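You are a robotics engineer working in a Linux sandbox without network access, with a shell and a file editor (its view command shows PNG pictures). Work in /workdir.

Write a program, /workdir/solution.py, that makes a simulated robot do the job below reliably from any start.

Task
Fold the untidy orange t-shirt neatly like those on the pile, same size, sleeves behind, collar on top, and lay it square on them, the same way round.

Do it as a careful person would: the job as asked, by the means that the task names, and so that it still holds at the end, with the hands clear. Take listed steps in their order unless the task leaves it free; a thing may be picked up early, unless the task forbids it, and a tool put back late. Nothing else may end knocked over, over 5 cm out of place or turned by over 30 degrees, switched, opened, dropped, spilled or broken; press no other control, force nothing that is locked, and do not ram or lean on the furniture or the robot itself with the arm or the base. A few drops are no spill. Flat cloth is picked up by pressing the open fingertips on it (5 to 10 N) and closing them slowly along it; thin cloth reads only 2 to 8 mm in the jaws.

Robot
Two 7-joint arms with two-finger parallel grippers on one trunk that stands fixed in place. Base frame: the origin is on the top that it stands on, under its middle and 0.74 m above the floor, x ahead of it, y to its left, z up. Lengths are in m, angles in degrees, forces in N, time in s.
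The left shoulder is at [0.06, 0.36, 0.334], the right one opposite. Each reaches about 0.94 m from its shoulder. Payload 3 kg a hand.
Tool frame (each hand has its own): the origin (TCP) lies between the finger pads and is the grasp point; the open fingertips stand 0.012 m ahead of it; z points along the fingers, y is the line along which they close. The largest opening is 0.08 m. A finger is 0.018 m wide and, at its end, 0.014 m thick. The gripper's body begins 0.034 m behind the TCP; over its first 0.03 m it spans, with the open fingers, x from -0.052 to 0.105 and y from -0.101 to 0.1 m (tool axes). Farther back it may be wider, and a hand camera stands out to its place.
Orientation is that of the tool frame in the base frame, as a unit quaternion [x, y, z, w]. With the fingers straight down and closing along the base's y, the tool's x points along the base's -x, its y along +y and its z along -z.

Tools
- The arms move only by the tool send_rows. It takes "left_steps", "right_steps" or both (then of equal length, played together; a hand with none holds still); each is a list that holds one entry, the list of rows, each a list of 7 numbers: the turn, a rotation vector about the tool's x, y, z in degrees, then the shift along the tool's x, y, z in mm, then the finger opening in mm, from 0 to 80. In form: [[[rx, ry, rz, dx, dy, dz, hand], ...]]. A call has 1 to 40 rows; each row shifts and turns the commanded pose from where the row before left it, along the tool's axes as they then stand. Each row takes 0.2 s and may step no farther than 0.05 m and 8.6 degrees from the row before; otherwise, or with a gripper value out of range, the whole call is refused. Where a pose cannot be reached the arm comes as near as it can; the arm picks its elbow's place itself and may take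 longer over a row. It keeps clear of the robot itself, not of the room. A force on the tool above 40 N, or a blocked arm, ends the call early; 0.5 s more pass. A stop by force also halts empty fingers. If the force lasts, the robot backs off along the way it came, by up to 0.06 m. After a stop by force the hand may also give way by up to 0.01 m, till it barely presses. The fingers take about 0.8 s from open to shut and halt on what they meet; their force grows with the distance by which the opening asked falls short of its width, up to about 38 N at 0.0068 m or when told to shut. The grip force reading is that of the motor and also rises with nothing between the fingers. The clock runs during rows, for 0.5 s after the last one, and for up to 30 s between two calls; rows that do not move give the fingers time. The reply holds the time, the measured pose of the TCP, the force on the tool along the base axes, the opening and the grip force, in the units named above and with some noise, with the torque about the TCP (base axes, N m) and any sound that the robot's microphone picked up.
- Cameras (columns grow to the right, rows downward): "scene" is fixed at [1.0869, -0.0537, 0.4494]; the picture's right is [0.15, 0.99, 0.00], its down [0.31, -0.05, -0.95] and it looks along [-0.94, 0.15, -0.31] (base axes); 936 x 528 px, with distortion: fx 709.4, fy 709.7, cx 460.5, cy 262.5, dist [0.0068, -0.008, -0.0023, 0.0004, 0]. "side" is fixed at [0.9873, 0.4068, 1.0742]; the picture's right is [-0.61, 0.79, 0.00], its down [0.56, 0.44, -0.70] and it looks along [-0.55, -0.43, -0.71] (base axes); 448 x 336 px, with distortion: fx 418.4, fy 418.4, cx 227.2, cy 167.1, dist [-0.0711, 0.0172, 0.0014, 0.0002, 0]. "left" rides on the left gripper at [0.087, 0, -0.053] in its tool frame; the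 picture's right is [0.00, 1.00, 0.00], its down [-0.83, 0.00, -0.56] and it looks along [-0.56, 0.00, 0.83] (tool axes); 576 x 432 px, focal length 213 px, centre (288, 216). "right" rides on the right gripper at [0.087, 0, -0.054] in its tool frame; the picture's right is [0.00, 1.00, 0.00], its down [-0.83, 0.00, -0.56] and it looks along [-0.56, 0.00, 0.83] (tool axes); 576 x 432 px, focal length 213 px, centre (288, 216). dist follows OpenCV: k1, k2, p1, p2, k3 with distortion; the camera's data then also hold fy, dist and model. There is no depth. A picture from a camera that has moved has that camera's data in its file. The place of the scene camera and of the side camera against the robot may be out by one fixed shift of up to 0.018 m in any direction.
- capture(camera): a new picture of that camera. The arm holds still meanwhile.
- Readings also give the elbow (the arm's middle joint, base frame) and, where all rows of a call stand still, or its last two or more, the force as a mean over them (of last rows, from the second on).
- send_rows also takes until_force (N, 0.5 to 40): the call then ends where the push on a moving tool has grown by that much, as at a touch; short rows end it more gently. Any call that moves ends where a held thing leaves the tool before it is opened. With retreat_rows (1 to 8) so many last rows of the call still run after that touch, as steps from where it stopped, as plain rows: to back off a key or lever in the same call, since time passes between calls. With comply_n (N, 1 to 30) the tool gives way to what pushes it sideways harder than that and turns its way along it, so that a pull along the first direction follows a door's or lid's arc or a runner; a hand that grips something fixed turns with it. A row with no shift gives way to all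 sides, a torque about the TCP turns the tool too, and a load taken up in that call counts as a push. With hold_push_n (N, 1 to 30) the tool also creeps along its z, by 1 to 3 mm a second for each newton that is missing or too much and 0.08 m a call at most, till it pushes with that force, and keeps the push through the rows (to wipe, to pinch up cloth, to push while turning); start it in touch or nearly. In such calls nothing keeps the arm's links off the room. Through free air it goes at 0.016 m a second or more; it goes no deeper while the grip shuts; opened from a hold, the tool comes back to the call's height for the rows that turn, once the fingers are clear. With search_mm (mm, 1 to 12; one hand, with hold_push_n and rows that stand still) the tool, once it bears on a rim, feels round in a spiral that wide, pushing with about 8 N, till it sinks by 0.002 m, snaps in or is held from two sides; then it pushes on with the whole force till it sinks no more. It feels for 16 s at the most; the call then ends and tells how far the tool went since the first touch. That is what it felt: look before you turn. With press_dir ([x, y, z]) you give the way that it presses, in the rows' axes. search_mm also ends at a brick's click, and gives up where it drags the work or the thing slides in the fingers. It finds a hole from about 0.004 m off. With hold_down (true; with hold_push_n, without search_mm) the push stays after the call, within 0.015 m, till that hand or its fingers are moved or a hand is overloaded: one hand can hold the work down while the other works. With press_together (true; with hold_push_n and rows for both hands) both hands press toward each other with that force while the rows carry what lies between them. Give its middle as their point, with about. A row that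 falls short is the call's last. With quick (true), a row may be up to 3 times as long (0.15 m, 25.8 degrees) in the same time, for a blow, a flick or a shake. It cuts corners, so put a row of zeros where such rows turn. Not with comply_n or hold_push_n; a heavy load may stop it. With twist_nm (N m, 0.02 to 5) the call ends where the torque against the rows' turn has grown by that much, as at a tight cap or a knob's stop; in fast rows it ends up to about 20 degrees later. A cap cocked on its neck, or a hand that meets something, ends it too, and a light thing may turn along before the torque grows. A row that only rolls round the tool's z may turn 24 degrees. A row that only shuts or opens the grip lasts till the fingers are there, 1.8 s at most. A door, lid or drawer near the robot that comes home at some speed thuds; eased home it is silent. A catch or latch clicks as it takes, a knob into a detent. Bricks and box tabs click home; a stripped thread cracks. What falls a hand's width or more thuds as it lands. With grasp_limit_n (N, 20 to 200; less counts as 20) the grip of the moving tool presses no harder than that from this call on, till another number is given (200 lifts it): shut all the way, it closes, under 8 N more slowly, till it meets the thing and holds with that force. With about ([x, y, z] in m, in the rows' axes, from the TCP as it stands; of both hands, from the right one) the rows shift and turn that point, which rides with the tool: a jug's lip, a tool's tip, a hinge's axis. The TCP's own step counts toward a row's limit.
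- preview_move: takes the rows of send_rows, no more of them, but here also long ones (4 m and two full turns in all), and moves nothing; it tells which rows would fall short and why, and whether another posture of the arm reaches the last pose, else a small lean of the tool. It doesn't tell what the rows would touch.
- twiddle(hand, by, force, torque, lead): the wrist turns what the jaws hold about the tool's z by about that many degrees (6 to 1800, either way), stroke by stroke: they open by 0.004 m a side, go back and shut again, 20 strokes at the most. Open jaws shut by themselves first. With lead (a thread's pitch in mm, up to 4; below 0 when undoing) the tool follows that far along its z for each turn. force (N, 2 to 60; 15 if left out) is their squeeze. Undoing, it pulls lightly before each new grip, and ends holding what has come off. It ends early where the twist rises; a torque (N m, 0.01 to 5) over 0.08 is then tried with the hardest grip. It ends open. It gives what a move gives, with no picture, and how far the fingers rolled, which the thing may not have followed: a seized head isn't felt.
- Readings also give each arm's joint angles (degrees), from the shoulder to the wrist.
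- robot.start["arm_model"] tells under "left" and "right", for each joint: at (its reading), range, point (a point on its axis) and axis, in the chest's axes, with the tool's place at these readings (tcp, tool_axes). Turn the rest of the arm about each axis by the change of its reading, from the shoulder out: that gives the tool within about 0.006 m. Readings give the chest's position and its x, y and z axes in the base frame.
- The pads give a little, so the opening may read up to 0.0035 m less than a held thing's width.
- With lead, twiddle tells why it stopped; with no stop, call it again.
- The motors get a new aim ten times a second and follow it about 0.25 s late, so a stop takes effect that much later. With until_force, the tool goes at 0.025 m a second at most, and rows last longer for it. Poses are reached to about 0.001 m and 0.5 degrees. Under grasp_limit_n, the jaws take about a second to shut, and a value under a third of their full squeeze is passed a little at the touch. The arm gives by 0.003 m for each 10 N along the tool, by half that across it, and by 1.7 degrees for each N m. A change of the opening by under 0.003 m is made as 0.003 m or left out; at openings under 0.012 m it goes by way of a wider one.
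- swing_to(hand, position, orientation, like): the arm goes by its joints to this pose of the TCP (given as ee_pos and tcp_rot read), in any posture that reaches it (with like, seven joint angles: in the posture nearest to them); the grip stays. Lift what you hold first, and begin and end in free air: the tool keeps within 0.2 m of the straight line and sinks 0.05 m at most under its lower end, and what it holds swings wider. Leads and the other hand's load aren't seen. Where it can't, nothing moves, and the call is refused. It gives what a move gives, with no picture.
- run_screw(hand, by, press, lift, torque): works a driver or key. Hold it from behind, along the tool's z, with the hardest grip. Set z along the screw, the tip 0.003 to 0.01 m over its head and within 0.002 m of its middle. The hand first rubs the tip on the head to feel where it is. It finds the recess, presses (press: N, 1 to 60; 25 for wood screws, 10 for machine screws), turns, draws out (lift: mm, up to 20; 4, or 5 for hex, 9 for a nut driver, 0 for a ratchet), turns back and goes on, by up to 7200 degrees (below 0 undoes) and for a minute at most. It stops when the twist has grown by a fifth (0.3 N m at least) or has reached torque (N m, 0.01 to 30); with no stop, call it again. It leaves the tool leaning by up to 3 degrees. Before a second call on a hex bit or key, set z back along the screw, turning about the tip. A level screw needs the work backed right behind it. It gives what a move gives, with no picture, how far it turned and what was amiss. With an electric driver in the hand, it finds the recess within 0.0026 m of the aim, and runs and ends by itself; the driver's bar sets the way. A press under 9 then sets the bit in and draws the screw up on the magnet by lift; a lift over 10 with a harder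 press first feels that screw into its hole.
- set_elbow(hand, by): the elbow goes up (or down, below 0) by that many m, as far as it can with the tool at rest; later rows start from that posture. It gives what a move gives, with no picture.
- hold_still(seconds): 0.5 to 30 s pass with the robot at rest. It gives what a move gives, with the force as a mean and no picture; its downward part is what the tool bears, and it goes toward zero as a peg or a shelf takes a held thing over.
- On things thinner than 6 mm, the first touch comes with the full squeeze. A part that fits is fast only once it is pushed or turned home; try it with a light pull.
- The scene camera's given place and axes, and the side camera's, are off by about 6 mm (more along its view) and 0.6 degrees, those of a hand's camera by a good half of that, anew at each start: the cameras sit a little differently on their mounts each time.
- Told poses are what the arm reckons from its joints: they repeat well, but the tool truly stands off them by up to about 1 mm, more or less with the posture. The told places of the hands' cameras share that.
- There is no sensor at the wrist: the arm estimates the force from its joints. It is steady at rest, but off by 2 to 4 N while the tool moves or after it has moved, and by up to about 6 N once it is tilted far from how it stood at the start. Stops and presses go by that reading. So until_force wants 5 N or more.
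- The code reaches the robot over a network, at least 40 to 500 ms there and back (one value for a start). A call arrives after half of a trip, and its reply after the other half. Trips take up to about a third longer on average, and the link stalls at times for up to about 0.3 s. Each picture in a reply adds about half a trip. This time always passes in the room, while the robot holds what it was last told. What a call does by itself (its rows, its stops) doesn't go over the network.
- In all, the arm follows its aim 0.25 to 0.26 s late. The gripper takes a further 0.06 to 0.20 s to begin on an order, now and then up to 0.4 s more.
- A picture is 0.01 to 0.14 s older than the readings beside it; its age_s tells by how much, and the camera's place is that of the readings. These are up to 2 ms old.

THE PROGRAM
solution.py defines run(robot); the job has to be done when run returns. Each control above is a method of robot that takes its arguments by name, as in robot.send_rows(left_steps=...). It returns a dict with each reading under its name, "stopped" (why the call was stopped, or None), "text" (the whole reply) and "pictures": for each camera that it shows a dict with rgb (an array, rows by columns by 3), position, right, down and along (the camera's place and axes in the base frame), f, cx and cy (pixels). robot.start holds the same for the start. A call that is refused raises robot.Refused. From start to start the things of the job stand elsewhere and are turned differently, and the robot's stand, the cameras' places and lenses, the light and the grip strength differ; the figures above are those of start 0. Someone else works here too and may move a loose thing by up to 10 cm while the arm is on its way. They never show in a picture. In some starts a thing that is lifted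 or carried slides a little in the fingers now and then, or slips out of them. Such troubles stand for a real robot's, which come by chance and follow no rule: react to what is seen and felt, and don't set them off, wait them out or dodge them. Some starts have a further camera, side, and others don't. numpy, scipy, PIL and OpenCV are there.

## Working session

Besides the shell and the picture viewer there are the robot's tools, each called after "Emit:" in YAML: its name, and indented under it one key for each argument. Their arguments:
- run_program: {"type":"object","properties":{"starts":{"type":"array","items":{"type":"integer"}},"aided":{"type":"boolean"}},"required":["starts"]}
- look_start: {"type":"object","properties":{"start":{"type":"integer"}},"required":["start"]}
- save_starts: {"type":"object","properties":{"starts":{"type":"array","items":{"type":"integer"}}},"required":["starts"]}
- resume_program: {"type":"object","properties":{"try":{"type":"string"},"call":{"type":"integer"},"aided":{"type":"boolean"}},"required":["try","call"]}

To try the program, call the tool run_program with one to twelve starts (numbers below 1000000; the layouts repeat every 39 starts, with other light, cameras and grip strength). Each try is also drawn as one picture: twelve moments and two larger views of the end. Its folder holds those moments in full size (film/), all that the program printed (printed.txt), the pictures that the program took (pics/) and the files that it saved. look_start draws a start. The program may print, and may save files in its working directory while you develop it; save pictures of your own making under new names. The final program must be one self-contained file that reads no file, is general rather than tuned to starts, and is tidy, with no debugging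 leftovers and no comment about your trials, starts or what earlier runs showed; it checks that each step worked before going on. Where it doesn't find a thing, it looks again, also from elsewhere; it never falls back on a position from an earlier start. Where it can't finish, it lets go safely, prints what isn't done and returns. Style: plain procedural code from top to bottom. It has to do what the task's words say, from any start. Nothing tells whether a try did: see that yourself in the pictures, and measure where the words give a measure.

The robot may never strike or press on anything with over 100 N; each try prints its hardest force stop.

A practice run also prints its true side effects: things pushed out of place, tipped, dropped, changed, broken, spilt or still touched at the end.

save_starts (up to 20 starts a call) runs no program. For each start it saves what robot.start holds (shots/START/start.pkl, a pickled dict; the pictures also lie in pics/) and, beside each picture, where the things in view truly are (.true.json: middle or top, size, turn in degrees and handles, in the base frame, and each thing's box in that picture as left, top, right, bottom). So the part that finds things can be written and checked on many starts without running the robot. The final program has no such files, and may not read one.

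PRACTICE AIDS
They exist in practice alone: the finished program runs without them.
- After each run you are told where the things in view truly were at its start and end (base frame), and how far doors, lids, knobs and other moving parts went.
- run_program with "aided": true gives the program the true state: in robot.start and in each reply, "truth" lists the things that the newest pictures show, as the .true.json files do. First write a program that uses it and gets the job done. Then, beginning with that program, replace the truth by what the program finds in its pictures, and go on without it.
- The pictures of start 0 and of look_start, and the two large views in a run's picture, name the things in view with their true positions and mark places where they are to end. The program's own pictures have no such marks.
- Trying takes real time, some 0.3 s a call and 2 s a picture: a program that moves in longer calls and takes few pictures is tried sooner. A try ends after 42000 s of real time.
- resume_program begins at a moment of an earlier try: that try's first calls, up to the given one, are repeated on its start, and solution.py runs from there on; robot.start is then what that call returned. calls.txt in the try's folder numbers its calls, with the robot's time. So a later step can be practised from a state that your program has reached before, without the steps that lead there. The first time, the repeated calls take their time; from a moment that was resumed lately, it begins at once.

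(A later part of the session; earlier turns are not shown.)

View /workdir/v/a.png

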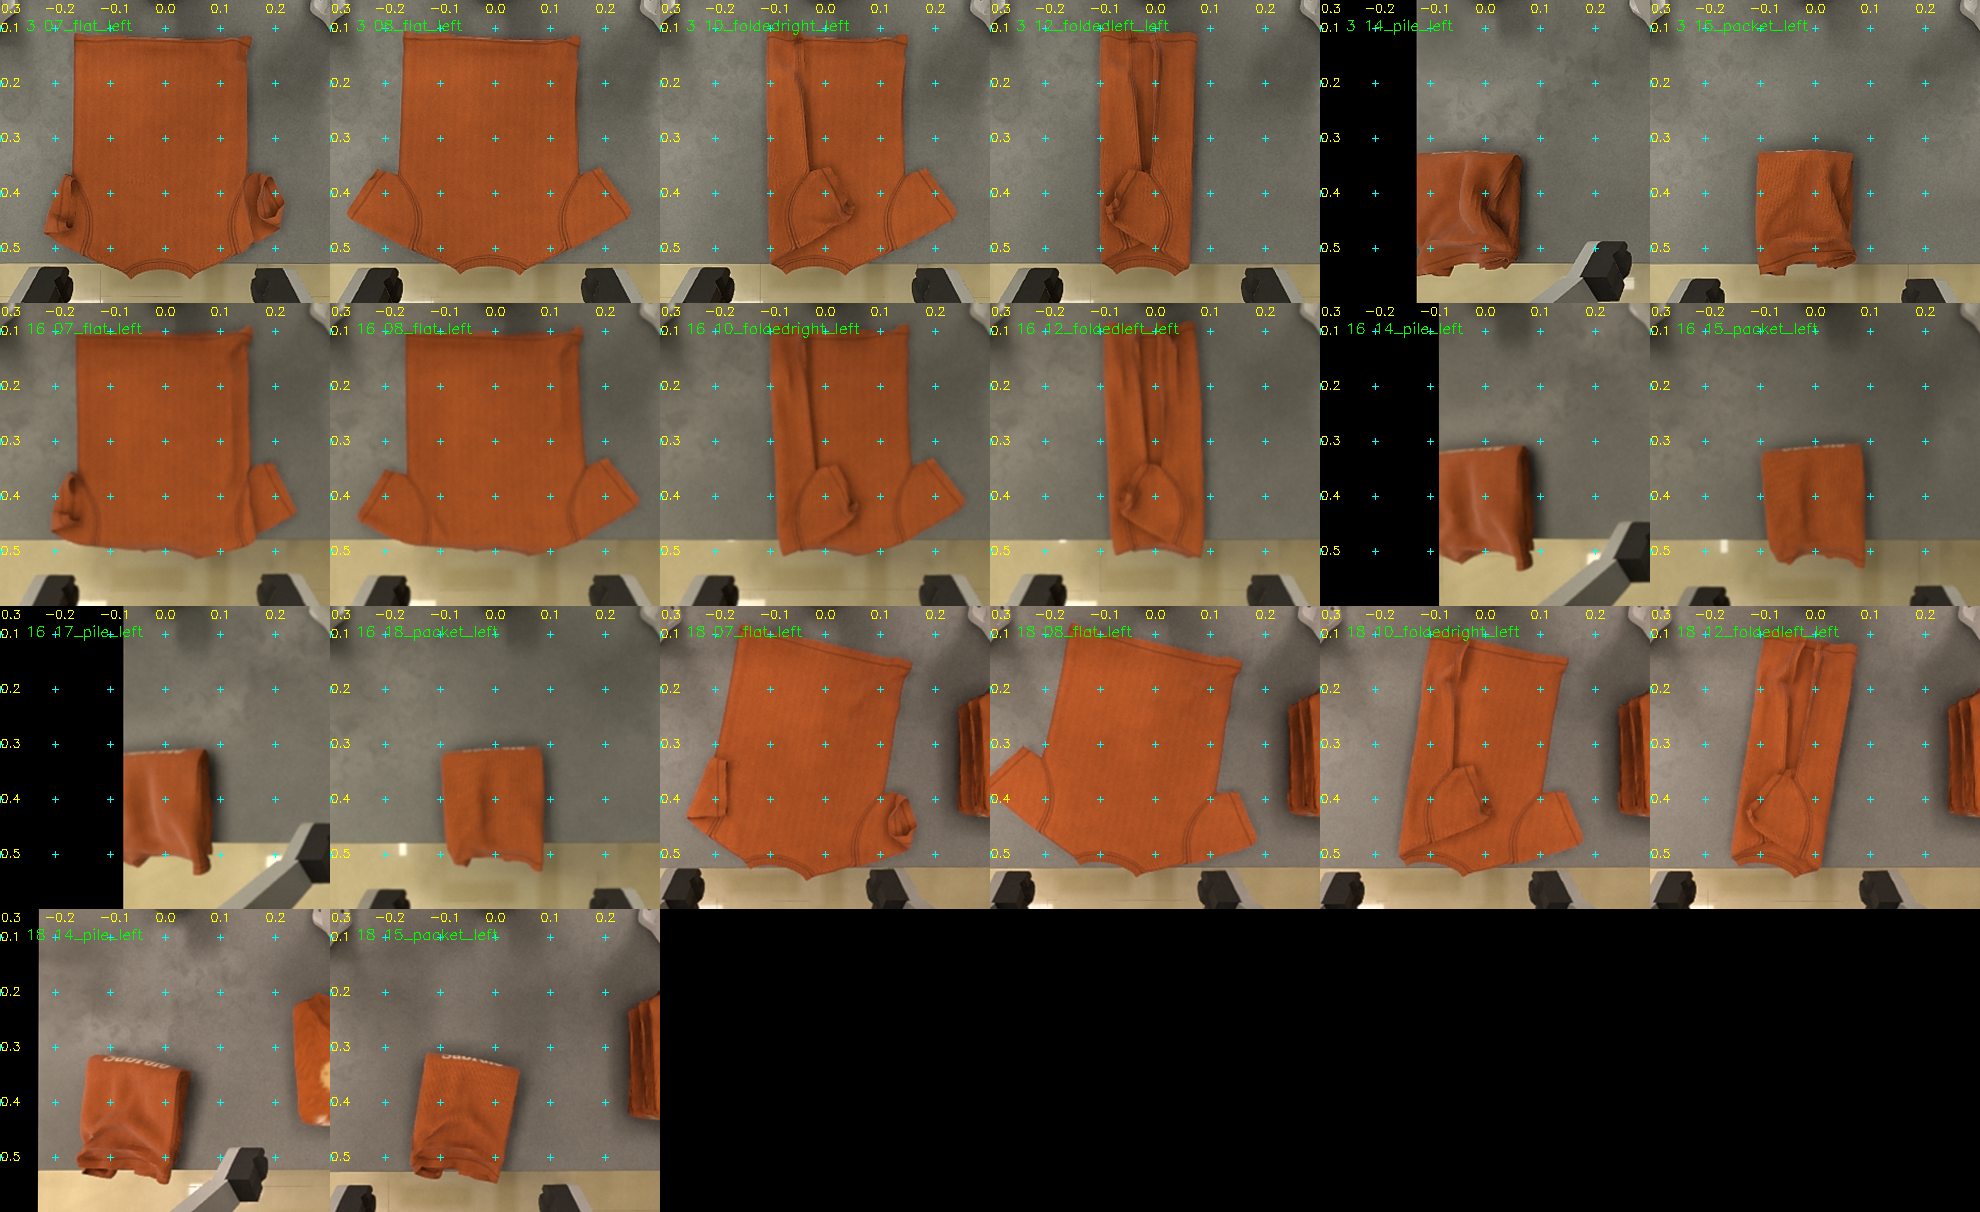

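```bash
cd /workdir; wc -l dev/*.py; cat dev/main.py
```

```text
  186 dev/base.py
  112 dev/core.py
   47 dev/dbg.py
  104 dev/dbg2.py
   26 dev/fake.py
   19 dev/k.py
  664 dev/main.py
    5 dev/mk.py
   64 dev/p1.py
  140 dev/p2.py
  251 dev/p3.py
   17 dev/p4.py
   22 dev/s.py
   18 dev/sh.py
   62 dev/t1.py
   26 dev/t2.py
   14 dev/t3.py
   11 dev/t4.py
   13 dev/t5.py
   12 dev/top.py
   28 dev/u.py
   12 dev/var.py
 1853 total
"""Folds the untidy orange t-shirt like those on the pile and lays it on them.

The shirt is hung by its hem and drawn face down over the table's edge, its sleeves are stroked out,
both sides are folded in, the hem is folded to the collar, and the packet is turned over onto the pile.
Places on the shirt are given as s, from the hem toward the collar, and t, to the left of its middle.
"""
import cv2
import numpy as np
from scipy.optimize import least_squares
from scipy.spatial.transform import Rotation as Rot

SIDE = {"left": 1, "right": -1}
ROOM = 0.229                      # least distance from shoulder to wrist that the elbow allows with ease
CAMERA = [0.087, 0, -0.053]       # a hand's camera in its tool frame
CORNER = np.array([0.0, -0.48])   # corner of the plan views
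GRID = 0.001                      # their pixel
BODY, LENGTH, SPAN = 0.32, 0.44, 0.25   # the flat shirt's width, length and reach of a sleeve from its middle
HELD = 0.0012                     # jaws that read less than this are empty
state = {}


class Trouble(Exception):
    """A step did not go as planned."""


# ---------------------------------------------------------------- geometry

def unit(v):
    return np.array(v, float) / np.linalg.norm(v)


def heading(v):
    return np.degrees(np.arctan2(v[1], v[0]))


def leftward(v):
    return np.array([-v[1], v[0]])


def at(frame, s, t):
    return frame[0] + s * frame[1] + t * leftward(frame[1])


def local(frame, points):
    return (points - frame[0]) @ frame[1], (points - frame[0]) @ leftward(frame[1])


def line(points, toward):
    """The straight line through the points, as a frame that points this way."""
    fit = cv2.fitLine(points.astype(np.float32), cv2.DIST_HUBER, 0.001, 1e-5, 1e-5).ravel().astype(float)
    return fit[2:], fit[:2] * np.sign(fit[:2] @ toward)


def area(outline):
    return cv2.contourArea((1000 * outline).astype(np.float32)) / 1e6


def centre(outline):
    m = cv2.moments((1000 * outline).astype(np.float32))
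    return np.array([m["m10"], m["m01"]]) / m["m00"] / 1000


def hull(outline):
    corners = cv2.convexHull(outline.astype(np.float32))[:, 0].astype(float)
    return np.vstack([np.linspace(a, b, 1 + int(np.linalg.norm(b - a) / GRID), endpoint=False)
                      for a, b in zip(corners, np.roll(corners, -1, axis=0))])


def oblong(outline, toward, straight):
    """Frame in the middle of an outline's near end, and its width; its sides run straight for that long."""
    fits = []
    for a in np.radians(heading(toward) + np.arange(-30, 30, 0.25)):
        frame = np.zeros(2), np.array([np.cos(a), np.sin(a)])
        s, t = local(frame, outline)
        band = t[(s > s.min() + 0.03) & (s < s.min() + straight)]
        sides = band[band < band.mean()], band[band > band.mean()]
        low, high = map(np.median, sides)
        end = s[(s < s.min() + 0.06) & (np.abs(t - (low + high) / 2) < 0.4 * (high - low))]
        if len(end):
            fits.append((sum(np.abs(v - np.median(v)).mean() for v in sides),
                         (at(frame, np.median(end), (low + high) / 2), frame[1]), high - low))
    if not fits:
        raise Trouble("the shirt has no straight sides")
    return min(fits, key=lambda fit: fit[0])[1:]


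# ---------------------------------------------------------------- moving

def down(yaw=0.0, pitch=0.0, dx=0.0, dy=0.0):
    """Fingers down at this yaw, pitched about the closing line, the wrist leant toward +x and +y."""
    return (Rot.from_rotvec([-dy, dx, 0], degrees=True) * Rot.from_euler("z", yaw, degrees=True)
            * Rot.from_quat([0, 1, 0, 0]) * Rot.from_euler("y", pitch, degrees=True))


def shoulder(hand):
    return np.array([0.06, 0.36 * SIDE[hand], 0.334])


def room(hand, p, r):
    """Distance from shoulder to wrist."""
    v = shoulder(hand) - p
    along = v @ r.apply([0, 0, 1])
    return np.hypot(np.sqrt(v @ v - along ** 2) - 0.088, along + 0.207)


def eased(hand, p, r):
    """The orientation, leant away from the shoulder as far as the elbow needs."""
    away = unit((p - shoulder(hand))[:2])
    for lean in np.arange(0, 50, 0.5):
        leant = Rot.from_rotvec([-lean * away[1], lean * away[0], 0], degrees=True) * r
        if room(hand, p, leant) >= ROOM - 0.008:
            break
    return leant


def tips(xy, height, r, opening):
    """The pose in which the lowest corner of the fingertips stands at this height."""
    y = opening / 2000 + 0.014
    drop = -r.apply([[a, b, 0.012] for a in (-0.009, 0.009) for b in (-y, y)])[:, 2].min()
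    height += AIR  # DBG
    return np.array([*xy, height + drop]), r, opening


def raised(pose, by):
    return pose[0] + [0, 0, by], pose[1], pose[2]


def measured(hand):
    return np.array(state["reply"][hand + "_ee_pos"], float), Rot.from_quat(state["reply"][hand + "_tcp_rot"])


def settle(*hands):
    """Takes the measured pose as the one that the next rows start from."""
    for h in hands:
        state["aim"][h] = (*measured(h), state["aim"][h][2])


def between(poses, goals, step, turn):
    """Evenly spaced poses, for all hands together, from poses up to goals."""
    turns = {h: (poses[h][1].inv() * g[1]).as_rotvec() for h, g in goals.items()}
    n = max(max(np.linalg.norm(g[0] - poses[h][0]) / step, np.degrees(np.linalg.norm(turns[h])) / turn)
            for h, g in goals.items())
    n = max(1, int(np.ceil(n - 1e-6)))
    return [{h: (poses[h][0] + k / n * (g[0] - poses[h][0]), poses[h][1] * Rot.from_rotvec(k / n * turns[h]), g[2])
             for h, g in goals.items()} for k in range(1, n + 1)]


def calls(step, ways):
    """The rows that take the hands through waypoints (place, orientation, opening); None keeps a value."""
    last = {h: state["aim"][h] for h in ways}
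    poses = [last]
    for k in range(len(next(iter(ways.values())))):
        goals = {}
        for h, way in ways.items():
            p, r, opening = [old if new is None else new for old, new in zip(last[h], way[k])]
            goals[h] = np.array(p, float), r, opening
        for row in between(last, goals, step[k] if isinstance(step, list) else step, 8.0):
            poses += between(poses[-1], {h: (p, eased(h, p, r), w) for h, (p, r, w) in row.items()}, 0.0495, 8.5)
        last = goals
    for first in range(0, len(poses) - 1, 40):
        part = poses[first:first + 41]
        yield part[-1], {h + "_steps": [[[*map(float, (a[h][1].inv() * b[h][1]).as_rotvec(degrees=True)),
                                          *map(float, 1000 * a[h][1].inv().apply(b[h][0] - a[h][0])), float(b[h][2])]
                                         for a, b in zip(part, part[1:])]] for h in ways}


def go(step=0.048, **ways):
    """Moves the named hands through their waypoints, by so many m a row."""
    for end, steps in calls(step, ways):
        reply = state["reply"] = state["robot"].send_rows(**steps)
        state["aim"].update(end)
        if reply["stopped"] or "out of reach" in reply["text"]:
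            show("STOP")  # DBG
            settle(*ways)
            raise Trouble(reply["stopped"] or "a pose is out of reach")


def reachable(**ways):
    text = state["robot"].preview_move(**next(calls(0.048, ways))[1])["text"]
    if "fall short" in text: log("preview", text[:260])  # DBG
    return "fall short" not in text


def holding(*hands):
    if AIR: return True  # DBG
    return all(state["reply"][h + "_width"] >= HELD for h in hands)


# ---------------------------------------------------------------- seeing

def capture():
    return snap("left", state.get("tag", ""))  # DBG
    return state["robot"].capture(camera="left")["pictures"]["left"]


def look(x, y, yaw=0.0, lean=0.0):
    """A picture from the left hand's camera, held high over this place, with the right hand out of its way."""
    r = down(yaw, 34, lean)
    go(left=[([x, y, 0.42] - r.apply(CAMERA), r, 80)], right=[([0.45, -0.40, 0.28], down(0, 20), 80)])
    return capture()


def lens(picture, mount):
    """Place and axes of the camera, with the error of its mount taken out."""
    axes = np.array([picture["right"], picture["down"], picture["along"]])
    return picture["position"] + mount[:3] @ axes, Rot.from_rotvec(mount[3:]).as_matrix() @ axes


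def plan(picture, z):
    """The level plane at this height as seen straight from above; rows run along x and columns along y."""
    place, axes = lens(picture, state["mount"])
    x, y = np.meshgrid(CORNER[0] + GRID * np.arange(660), CORNER[1] + GRID * np.arange(1200), indexing="ij")
    rays = (np.stack([x, y, np.full_like(x, z)], -1) - place) @ axes.T
    pixels = picture["f"] * rays[..., :2] / np.maximum(rays[..., 2:], 1e-3) + [picture["cx"] - 0.5, picture["cy"] - 0.5]
    view = cv2.remap(np.asarray(picture["rgb"]), pixels.astype(np.float32), None, cv2.INTER_LINEAR)
    return cv2.GaussianBlur(view.astype(np.float32), (0, 0), 1.2) + 2


def orange(view):
    r, g, b = cv2.split(view)
    rough = (g < 0.66 * r) & (b < 0.55 * r)
    core = cv2.erode(rough.astype(np.float32), np.ones((9, 9)))
    level = cv2.blur((r - g) * core, (61, 61)) / (cv2.blur(core, (61, 61)) + 1e-4)
    mask = (rough & (r - g > 0.55 * level)).astype(np.uint8)
    return cv2.morphologyEx(mask, cv2.MORPH_CLOSE, cv2.getStructuringElement(cv2.MORPH_ELLIPSE, (9, 9)))


def outlines(mask, least):
    """The outlines of a mask's patches over that area, largest first, in the base frame."""
    found = cv2.findContours(mask.astype(np.uint8), cv2.RETR_EXTERNAL, cv2.CHAIN_APPROX_NONE)[0]
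    return sorted((c[:, 0, ::-1] * GRID + CORNER for c in found if cv2.contourArea(c) * GRID ** 2 > least),
                  key=area, reverse=True)


def filled(outline, view):
    points = np.round((outline - CORNER)[:, ::-1] / GRID).astype(np.int32)
    return cv2.fillPoly(np.zeros(view.shape[:2], np.uint8), [points], 1)


def badge(view, outline, least):
    """The middle of the pale print on the chest, if that much of it shows inside the outline."""
    inside = cv2.erode(filled(outline, view), np.ones((7, 7))) > 0
    pale = view[..., 1] / view[..., 0]
    found = outlines(inside & (pale > np.median(pale[inside]) + 0.15), least)
    return centre(found[0]) if found else None


def pile_in(picture, z):
    """The outline of a shirt that lies folded and face up, and the middle of its print."""
    view = plan(picture, z)
    for outline in outlines(orange(view), 0.02):
        mark = badge(view, outline, 0.0025)
        if mark is not None:
            return outline, mark
    return None


def over_pile(z, *first):
    """Looks for the pile from one place after the other."""
    for x, y in (*first, (0.40, 0.42), (0.42, 0.55), (0.40, 0.22), (0.40, 0.0)):
        picture = look(x, y)
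        if pile_in(picture, z):
            return picture
    raise Trouble("the pile is not in sight")


def measure_pile(picture, z):
    """The pile's frame, in the middle of its folded edge and pointing to the collar, and its measures."""
    outline, mark = pile_in(picture, z - 0.004)
    frame, width = oblong(hull(outline), centre(outline) - mark, 0.17)
    length = local(frame, outline)[0].max()
    log("pile", frame[0], heading(frame[1]), "w", width, "l", length, "z", z, "mark", np.array(local(frame, mark)))  # DBG
    return {"frame": frame, "width": width, "length": length, "top": z, "mark": mark, "middle": at(frame, length / 2, 0)}


def table_edge(picture):
    """The x of the table's front edge, where the colour changes all across the view."""
    first, middle = round((0.42 - CORNER[0]) / GRID), round((picture["position"][1] - CORNER[1]) / GRID)
    view = plan(picture, 0)[first:first + 170, max(0, middle - 400):middle + 200]
    blue = np.percentile(view[..., 2] / view.sum(2), 75, axis=1)
    return 0.42 + GRID * (3 + np.argmax(np.abs(blue[6:] - blue[:-6])))


def see_shirt(z, x=0.40):
    """The outline of the shirt on the table, and whether a good part of its print shows."""
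    for dx, dy in ((0, 0), (0.04, -0.05), (0, 0.12)):
        view = plan(look(x + dx, state["lane"] + dy), z)
        found = [c for c in outlines(orange(view), 0.025) if np.linalg.norm(centre(c) - state["pile"]["middle"]) > 0.17]
        if found:
            outline = min(found, key=lambda c: np.linalg.norm(centre(c) - [0.3, state["lane"]]))
            state["seen"] = outline, z
            if AIR: return air_outline(outline)  # DBG
            return outline, badge(view, outline, 0.0006) is not None
    raise Trouble("the shirt is not in sight")


def still_there(xy):
    """Whether the cloth round this place lies as it did at the last look."""
    outline, z = state["seen"]
    view = plan(capture(), z)
    turn = np.linspace(0, 2 * np.pi, 40)
    near = filled(xy + 0.05 * np.c_[np.cos(turn), np.sin(turn)], view)
    was, now = filled(outline, view) & near, orange(view) & near
    log("overlap", float((was & now).sum() / max(1, (was | now).sum())))  # DBG
    if AIR: return True  # DBG
    return (was & now).sum() > 0.5 * (was | now).sum()


# ---------------------------------------------------------------- handling cloth

def let_go(hands, away=(0, 0), opening=28):
    """Opens the fingers a little and lifts them off the cloth."""
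    ways = {h: [(None, None, opening)] + [(state["aim"][h][0] + [*away, z], None, None) for z in (0.015, 0.06)] for h in hands}
    go(step=0.015, **ways)


def pinch(choices, check, sweep=(0, 0), inward=(0, 0), least=HELD):
    """Pinches the cloth at the first choice of poses that the arms reach; tells whether all hands hold it.

    The hands come down from the side of inward, and shift by sweep while they shut.
    """
    for grips in choices:
        ways = {h: [(g[0] + [*inward, 0.07], g[1], g[2]), raised(g, 0.022), raised(g, 0.005), g] for h, g in grips.items()}
        if reachable(**ways):
            break
    else:
        raise Trouble("the cloth is out of reach")
    try:
        go(**{h: way[:1] for h, way in ways.items()})
        if check and not still_there(grips["left"][0][:2]):
            return False
        go(step=0.03, **{h: way[1:2] for h, way in ways.items()})
        settle(*ways)
        go(step=[0.009, 0.0025], **{h: way[2:] for h, way in ways.items()})
        show("down", grips)  # DBG
        shut = {}
        for h, (p, _, opening) in grips.items():
            p = p + [0, 0, 0.0003 * max(0, state["reply"][h + "_ft_force"][2] - 9)]
            shares = (0.2, 0.4, 0.6, 0.8, 1, 1.2, 1.2) if np.any(sweep) else (1,)
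            shut[h] = [(p + [*np.multiply(sweep, q - 0.2), 0], None, opening * max(0, 1 - q)) for q in shares]
        go(**shut)
        show("shut", grips)  # DBG
        if AIR: return True  # DBG
< truncated lines 368-423 >
..."], "lane", state["lane"])  # DBG
            return
    raise Trouble("the pile could not be measured")


def hem_of_untidy(outline):
    """A frame along the hem, from the corner at the tip of the diagonal fold to the one that lies on the chest."""
    tip = outline[np.argmax(np.linalg.norm(outline - centre(outline), axis=1))]
    inward = unit(centre(outline) - tip)
    far = np.linalg.norm(outline - tip, axis=1)
    sides = [(sign * local((tip, inward), outline)[1] > 0) & (far > 0.04) for sign in (1, -1)]
    sides.sort(key=lambda side: np.sum(np.abs(local(line(outline[side & (far < 0.17)], inward), outline)[1]) < 0.005))
    seam, fold = line(outline[sides[0] & (far < 0.17)], inward), line(outline[sides[1] & (far < 0.33)], inward)
    corner = at(fold, -local(seam, fold[0])[1] / (fold[1] @ leftward(seam[1])), 0)
    hem = leftward(seam[1]) * np.sign(leftward(seam[1]) @ fold[1])
    log("untidy", area(outline), corner, heading(2 * (hem @ fold[1]) * fold[1] - hem), float(seam[1] @ fold[1]))  # DBG
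    if not 0.2 < seam[1] @ fold[1] < 0.75 or np.linalg.norm(corner - tip) > 0.04:
        raise Trouble("the corners of the hem can't be made out")
    return corner, 2 * (hem @ fold[1]) * fold[1] - hem


def spread():
    """Hangs the shirt by the corners of its hem and draws it face down over the table's edge."""
    state["tag"] = "untidy"  # DBG
    for attempt in range(4):
        hem = hem_of_untidy(see_shirt(0.008, 0.36)[0])
        shift, wide, low = V["h1"]
        corner, tip = at(hem, BODY - 0.019, -0.005 + shift), at(hem, 0.008, -0.004)
        check_hem(corner, tip)  # DBG
        a = heading(hem[1])
        yaw = np.clip(heading(tip - shoulder("left")[:2]), a - 20, a + 20)
        tilt = next((t for t in range(60) if room("left", np.array([*tip, 0.016]), down(yaw, t)) >= ROOM), 60)
        go(right=[([0.42, -0.20, 0.22], down(a + 150), wide)], left=[([0.40, 0.25, 0.22], down(yaw * 0.7, tilt * 0.5), 40)])
        choices = [{"right": tips(corner, low, down(a + 180), wide), "left": tips(tip + along * hem[1], 0.0018, down(yaw, tilt + more), 40)}
                   for more, along in ((0, 0), (5, 0.002), (8, 0.007), (11, 0.010), (13, 0.015), (15, 0.020))]
        if pinch(choices[attempt:], attempt < 3, inward=(0.02, -0.02)):
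            break
    else:
        raise Trouble("the hem could not be pinched")
    corner, tip = (state["aim"][h][0][:2] for h in ("right", "left"))
    half, edge = np.linalg.norm(tip - corner) / 2, state["edge"]
    near = 0.145 if edge > 0.5 else V["narrow"]
    lane = np.array([near, 0]), unit([0.44 - near, state["lane"]])
    path = [(0.37, 0.28, 0, 0), (0.40, 0.50, 0, 0), (edge + 0.055, 0.50, 0, 0), (edge + 0.065, 0.11, 0, 0),
            (edge - 0.015, 0.06, 0, 0), (0.27, 0.04, 5, 0), (near + 0.015, 0.03, 18, 10), (near, 0.024, 20, 11)]
    path = [(x, z + AIR, dx, dy) for x, z, dx, dy in path]  # DBG
    ways = {}
    for h, grip in (("right", corner), ("left", tip)):
        ways[h] = [([*(grip + 0.02 * leftward(hem[1])), 0.06], None, 0)]
        ways[h] += [([*at(lane, (x - near) / lane[1][0], SIDE[h] * half), z],
                     down(heading(lane[1]) - 90 * SIDE[h], 0, dx, -SIDE[h] * dy), 0) for x, z, dx, dy in path]
    go(step=[0.02, 0.035, 0.03, 0.03, 0.048, 0.035, 0.035, 0.03, 0.01], **ways)
    show("laid")  # DBG
    tipped = Rot.from_rotvec([0, 8, 0], degrees=True)
    go(step=0.02, **{h: [(None, None, 30), (p + [-0.005, 0, 0.03], tipped * r, None), (p + [0.05, 0, 0.07], None, None)]
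                     for h, (p, r, _) in state["aim"].items()})


def see_flat():
    """Outline and frame of the shirt, which must lie open and face down."""
    outline, face_up = see_shirt(0.003)
    frame, width = oblong(outline, [1, 0], 0.21)
    length = local(frame, outline)[0].max()
    log("flat", frame[0], heading(frame[1]), "w", width, "l", length, face_up, cuff_tip(outline, frame, -1), cuff_tip(outline, frame, 1))  # DBG
    if face_up or abs(width - BODY) > 0.035 or length < min(LENGTH, state["edge"] - frame[0][0]) - 0.035:
        raise Trouble("the shirt does not lie open and face down")
    return outline, frame


def cuff_tip(outline, frame, sign):
    """s and |t| of the outermost corner of the sleeve on this side."""
    s, t = local(frame, outline)
    k = np.argmax(np.where((s > 0.26) & (s < 0.38), 0.1 * s + sign * t, -1))
    return np.array([s[k], sign * t[k]])


def smooth_sleeves():
    """Strokes out a sleeve that is rolled up or pleated, while the other hand holds the shirt down."""
    state["tag"] = "flat"  # DBG
    for attempt in range(3):
        outline, frame = see_flat()
        short = [h for h in ("right", "left") if cuff_tip(outline, frame, SIDE[h])[1] < SPAN - 0.012]
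        if AIR and not attempt: short = ["right", "left"]  # DBG
        if not short or attempt == 2:
            return outline, frame
        a = heading(frame[1])
        for hand in short:
            sign, other = SIDE[hand], "left" if hand == "right" else "right"
            pile = state["pile"]
            reach = min(SPAN + 0.005, pile["middle"][1] - pile["width"] / 2 - 0.025 - at(frame, 0.3, 0)[1] if sign > 0 else 1)
            hold = tips(at(frame, 0.32, -sign * 0.08), 0.0015, down(a + sign * 90), 50)
            z0, z1, opening = V["stroke"][attempt]
            stroke = [tips(at(frame, s, sign * t), z, down(a - sign * 90, pitch), opening) for s, t, z, pitch in
                      ((0.315, 0.11, z0, 10), (0.295, 0.18, z1, 20), (0.275, reach, z1, 28))]
            go(step=[0.048, 0.03], **{h: [raised(pose, 0.07), raised(pose, 0.022)] for h, pose in ((other, hold), (hand, stroke[0]))})
            settle(*SIDE)
            go(step=[0.009, 0.003], **{h: [raised(pose, 0.005), pose] for h, pose in ((other, hold), (hand, stroke[0]))})
            show("hold")  # DBG
            go(step=[0.018, 0.015, 0.025], **{hand: stroke[1:] + [raised(stroke[2], 0.025)], other: [hold, hold, raised(hold, 0.025)]})
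            go(**{hand: [raised(stroke[2], 0.09)], other: [raised(hold, 0.07)]})


def see_half():
    """Outline and frame of the shirt with its right side folded in; the frame's axis is that of the strip to be."""
    outline = see_shirt(0.004)[0]
    frame, width = oblong(outline, [1, 0], 0.21)
    s, t = local(frame, outline)
    side = outline[(s > 0.02) & (s < min(0.38, state["edge"] - frame[0][0])) & (t < 0)]
    fold = line(side, frame[1])
    log("half", frame[0], heading(frame[1]), heading(fold[1]), "w", width, "rough", np.abs(local(fold, side)[1]).max())  # DBG
    if abs(width - (BODY + state["strip"]) / 2) > 0.035 or np.abs(local(fold, side)[1]).max() > 0.03:
        raise Trouble("the right side is not folded in straight")
    return outline, (at(fold, local(fold, frame[0])[0], state["strip"] / 2), fold[1])


def fold_side(near, far, seen, see):
    """Folds one side in: the hand on that side takes the cuff, the other one the side seam by the hem."""
    sign, fold = SIDE[near], state["strip"] / 2
    for attempt in range(4):
        outline, frame = see() if attempt else seen
        state["tag"] = "side" + near  # DBG
        a, across = heading(frame[1]), sign * leftward(frame[1])
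        inset, opening, height, arc, roll = V["side"]
        inset, opening = inset + 0.002 * attempt, opening + 4 * attempt
        s, t = local(frame, outline)
        seam = np.median(sign * t[(s > 0.03) & (s < 0.1) & (sign * t > 0)])
        cuff = cuff_tip(outline, frame, sign)
        log("side", near, "seam", seam, "cuff", cuff, frame[0], a)  # DBG
        go(**{near: [([*at(frame, 0.36, sign * 0.26), 0.2], down(a, 30), opening)],
              far: [([*at(frame, 0.2, -sign * 0.08), 0.2], down(a + sign * 110), opening)]})
        turned = a - V["turn"] * (near == "left")
        choices = [{near: tips(at(frame, cuff[0] - 0.004 - V["cuff_s"] * (near == "left"), sign * (cuff[1] - inset)), height, down(turned, 30), opening),
                    far: tips(at(frame, up, sign * (seam - inset)), height, down(a + sign * 179, -lean), opening)}
                   for up, lean in ((V["hem_s"], 0), (V["hem_s"], 15), (0.06, 15), (0.06, 28), (0.08, 28), (0.1, 28))]
        done = pinch(choices, attempt < 3, sweep=-across * opening / 2000)
        if done:
            ways = {}
            for h in SIDE:
                p, r, _ = state["aim"][h]
                flap = sign * local(frame, p[:2])[1] - fold
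                ways[h] = []
                for q in np.linspace(0, np.pi, 13)[1:]:
                    share = (1 - np.cos(q)) / 2
                    ways[h].append((np.array([*(p[:2] - across * share * (2 * flap - V["bend"][h == far])), 0.014 + 0.018 * share + arc * flap * np.sin(q)]),
                                    Rot.from_rotvec([-sign * roll * share, 0, 0], degrees=True) * r, 0))
                    ways[h][-1][0][2] += AIR  # DBG
            done = fold_over(ways)
            let_go(SIDE, -0.015 * across if done else (0, 0), 26)
        go(**{near: [([*at(frame, 0.36, sign * 0.15), 0.2], down(a, 30), 80)],
              far: [([*at(frame, 0.22, -sign * 0.12), 0.2], down(a + sign * 110), 80)]})
        if done:
            state["was"] = frame; state["tag"] = "folded" + near  # DBG
            return
    raise Trouble(f"the {near} side could not be folded in")


def halve():
    """Folds the hem up to the collar."""
    for attempt in range(4):
        outline = see_shirt(0.006)[0]
        frame, width = oblong(outline, [1, 0], 0.34)
        s, t = local(frame, outline)
        log("strip", frame[0], heading(frame[1]), "w", width, "l", s.max(), "out", np.abs(t).max() - width / 2, profile(outline, frame))  # DBG
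        if abs(width - state["strip"]) > 0.035 or np.abs(t).max() > width / 2 + 0.04 or s.max() < 0.33:
            raise Trouble("the sides are not folded in evenly")
        state["tag"] = "halve"  # DBG
        a, along = heading(frame[1]), frame[1]
        inset, opening, height, side = V["halve"]
        inset, opening = inset + 0.003 * attempt, opening + 6 * attempt
        go(**{h: [([*at(frame, 0.2, sign * 0.14), 0.18], down(a - sign * 70), opening)] for h, sign in SIDE.items()})
        choices = [{h: tips(at(frame, inset + deeper, sign * (width / 2 - side)), height, down(a - sign * 90, pitch, lean), opening)
                    for h, sign in SIDE.items()} for deeper, pitch, lean in ((0, 0, 0), (0, -6, 3), (0.006, -6, 5), (0.012, -10, 8))]
        if not pinch(choices, attempt < 3, inward=0.06 * along):
            continue
        travel = 2 * (LENGTH - state["pile"]["length"] - inset) - V["crease"]
        ways = {}
        for h in SIDE:
            p, r, _ = state["aim"][h]
            ways[h] = []
            for q in np.linspace(0, np.pi, 18)[1:]:
                share = (1 - np.cos(q)) / 2
                ways[h].append((np.array([*(p[:2] + share * travel * along), 0.017 + 0.025 * share + 0.14 * np.sin(q)]),
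                                Rot.from_rotvec([0, 14 * np.sin(q) - 15 * share, 0], degrees=True) * r, 0))
                ways[h][-1][0][2] += AIR  # DBG
        done = fold_over(ways)
        let_go(SIDE, 0.02 * along if done else 0.005 * along, 30)
        if done:
            state["tag"] = "packet"  # DBG
            return
    raise Trouble("the hem could not be folded up")


def stack():
    """Lifts the packet by its folded edge and draws it face up onto the pile."""
    for attempt in range(4):
        state["tag"] = "pile"  # DBG
        top, middle = state["pile"]["top"], state["pile"]["middle"]
        pile = state["pile"] = measure_pile(over_pile(top, middle + [0.03, 0]), top)
        state["tag"] = "packet"  # DBG
        outline = see_shirt(0.014, 0.42)[0]
        frame, width = oblong(outline, [1, 0], 0.14)
        s, t = local(frame, outline)
        log("packet", frame[0], heading(frame[1]), "w", width, "l", s.max(), "out", np.abs(t).max() - width / 2, profile(outline, frame))  # DBG
        if s.max() > pile["length"] + 0.05:
            raise Trouble("the shirt is not folded in half")
        state["tag"] = "last"  # DBG
        a = heading(frame[1])
        inset, opening, height, lean = V["last"]
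        half, pitch = V["half"], dict(left=V["pitch"][0], right=V["pitch"][1])
        go(**{h: [([*at(frame, 0.06, sign * 0.14), 0.2], down(a - sign * 70), opening)] for h, sign in SIDE.items()})
        choices = [{h: tips(at(frame, inset + 0.004 * attempt, sign * half), height, down(a - sign * 90, pitch[h] - more, lean), opening + 8 * attempt)
                    for h, sign in SIDE.items()} for more in (0, 4, 8)]
        if pinch(choices, attempt < 3, least=0.004 if attempt < 2 else HELD):
            break
    else:
        raise Trouble("the packet could not be pinched")
    lay(frame)


def lay(frame):
    pile = state["pile"]
    outward, top = -pile["frame"][1], pile["top"]
    top += AIR  # DBG
    a = heading(outward)
    lean, back, high, end, low, last = V["lay"]
    half, pitch = V["half"] + V["taut"], dict(left=V["pitch"][2], right=V["pitch"][3])

    def pose(h, s, z, tilt, share=1.0):
        return [*at(pile["frame"], s, -SIDE[h] * half), top + z], down(a - SIDE[h] * 90, pitch[h] * share, *(tilt * outward)), 0

    go(step=[0.02, 0.03, 0.035, 0.03],
       **{h: [([*at(frame, 0.03, sign * V["half"]), 0.08], None, 0),
              ([*at(frame, 0.10, 0.04 + sign * half), top + 0.265], down(a - sign * 90, pitch[h] / 2), 0),
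              pose(h, 0.065, 0.265, 30, 0.7), pose(h, back, 0.255, lean, 0.7)] for h, sign in SIDE.items()})
    show("above"); snap("scene", "above")  # DBG
    go(step=[0.015, 0.02, 0.02], **{h: [pose(h, back, high, lean, 0.7), pose(h, (back + end) / 2 - 0.012, 0.124, (lean + last) / 2, 0.85), pose(h, end, low, last)] for h in SIDE})
    show("end")  # DBG
    go(step=0.015, **{h: [(None, None, V["open"]), (pose(h, end - 0.025, low + 0.02, last)[0], None, None),
                          (pose(h, end - 0.03, 0.145, last)[0], None, None)] for h in SIDE})
    go(right=[([0.45, 0.0, 0.28], down(45, 10), 80)])
    state["tag"] = "done"  # DBG
    picture = look(*(pile["middle"] + [0.03, 0]))
    finale(picture)  # DBG


def run(robot):
    state.update(robot=robot, reply=robot.start, mount=np.zeros(6), aim={})
    for h in SIDE:
        state["aim"][h] = (*measured(h), round(1000 * robot.start[h + "_width"]))
    choose(robot)  # DBG
    try:
        if V.get("exp"): return globals()[V["exp"]]()  # DBG
        survey()
        state["strip"] = state["pile"]["width"] - V["less"]
        if V.get("only"): return only()  # DBG
        spread()
        fold_side("right", "left", smooth_sleeves(), see_flat)
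        fold_side("left", "right", see_half(), see_half)
        halve()
        stack()
        print("The shirt lies folded on the pile.")
    except (Trouble, robot.Refused) as trouble:
        log("NOT DONE", traceback.format_exc()[-600:])  # DBG
        print("Not done:", trouble)
    except Exception:  # DBG
        log("CRASH", traceback.format_exc()[-900:])  # DBG
```

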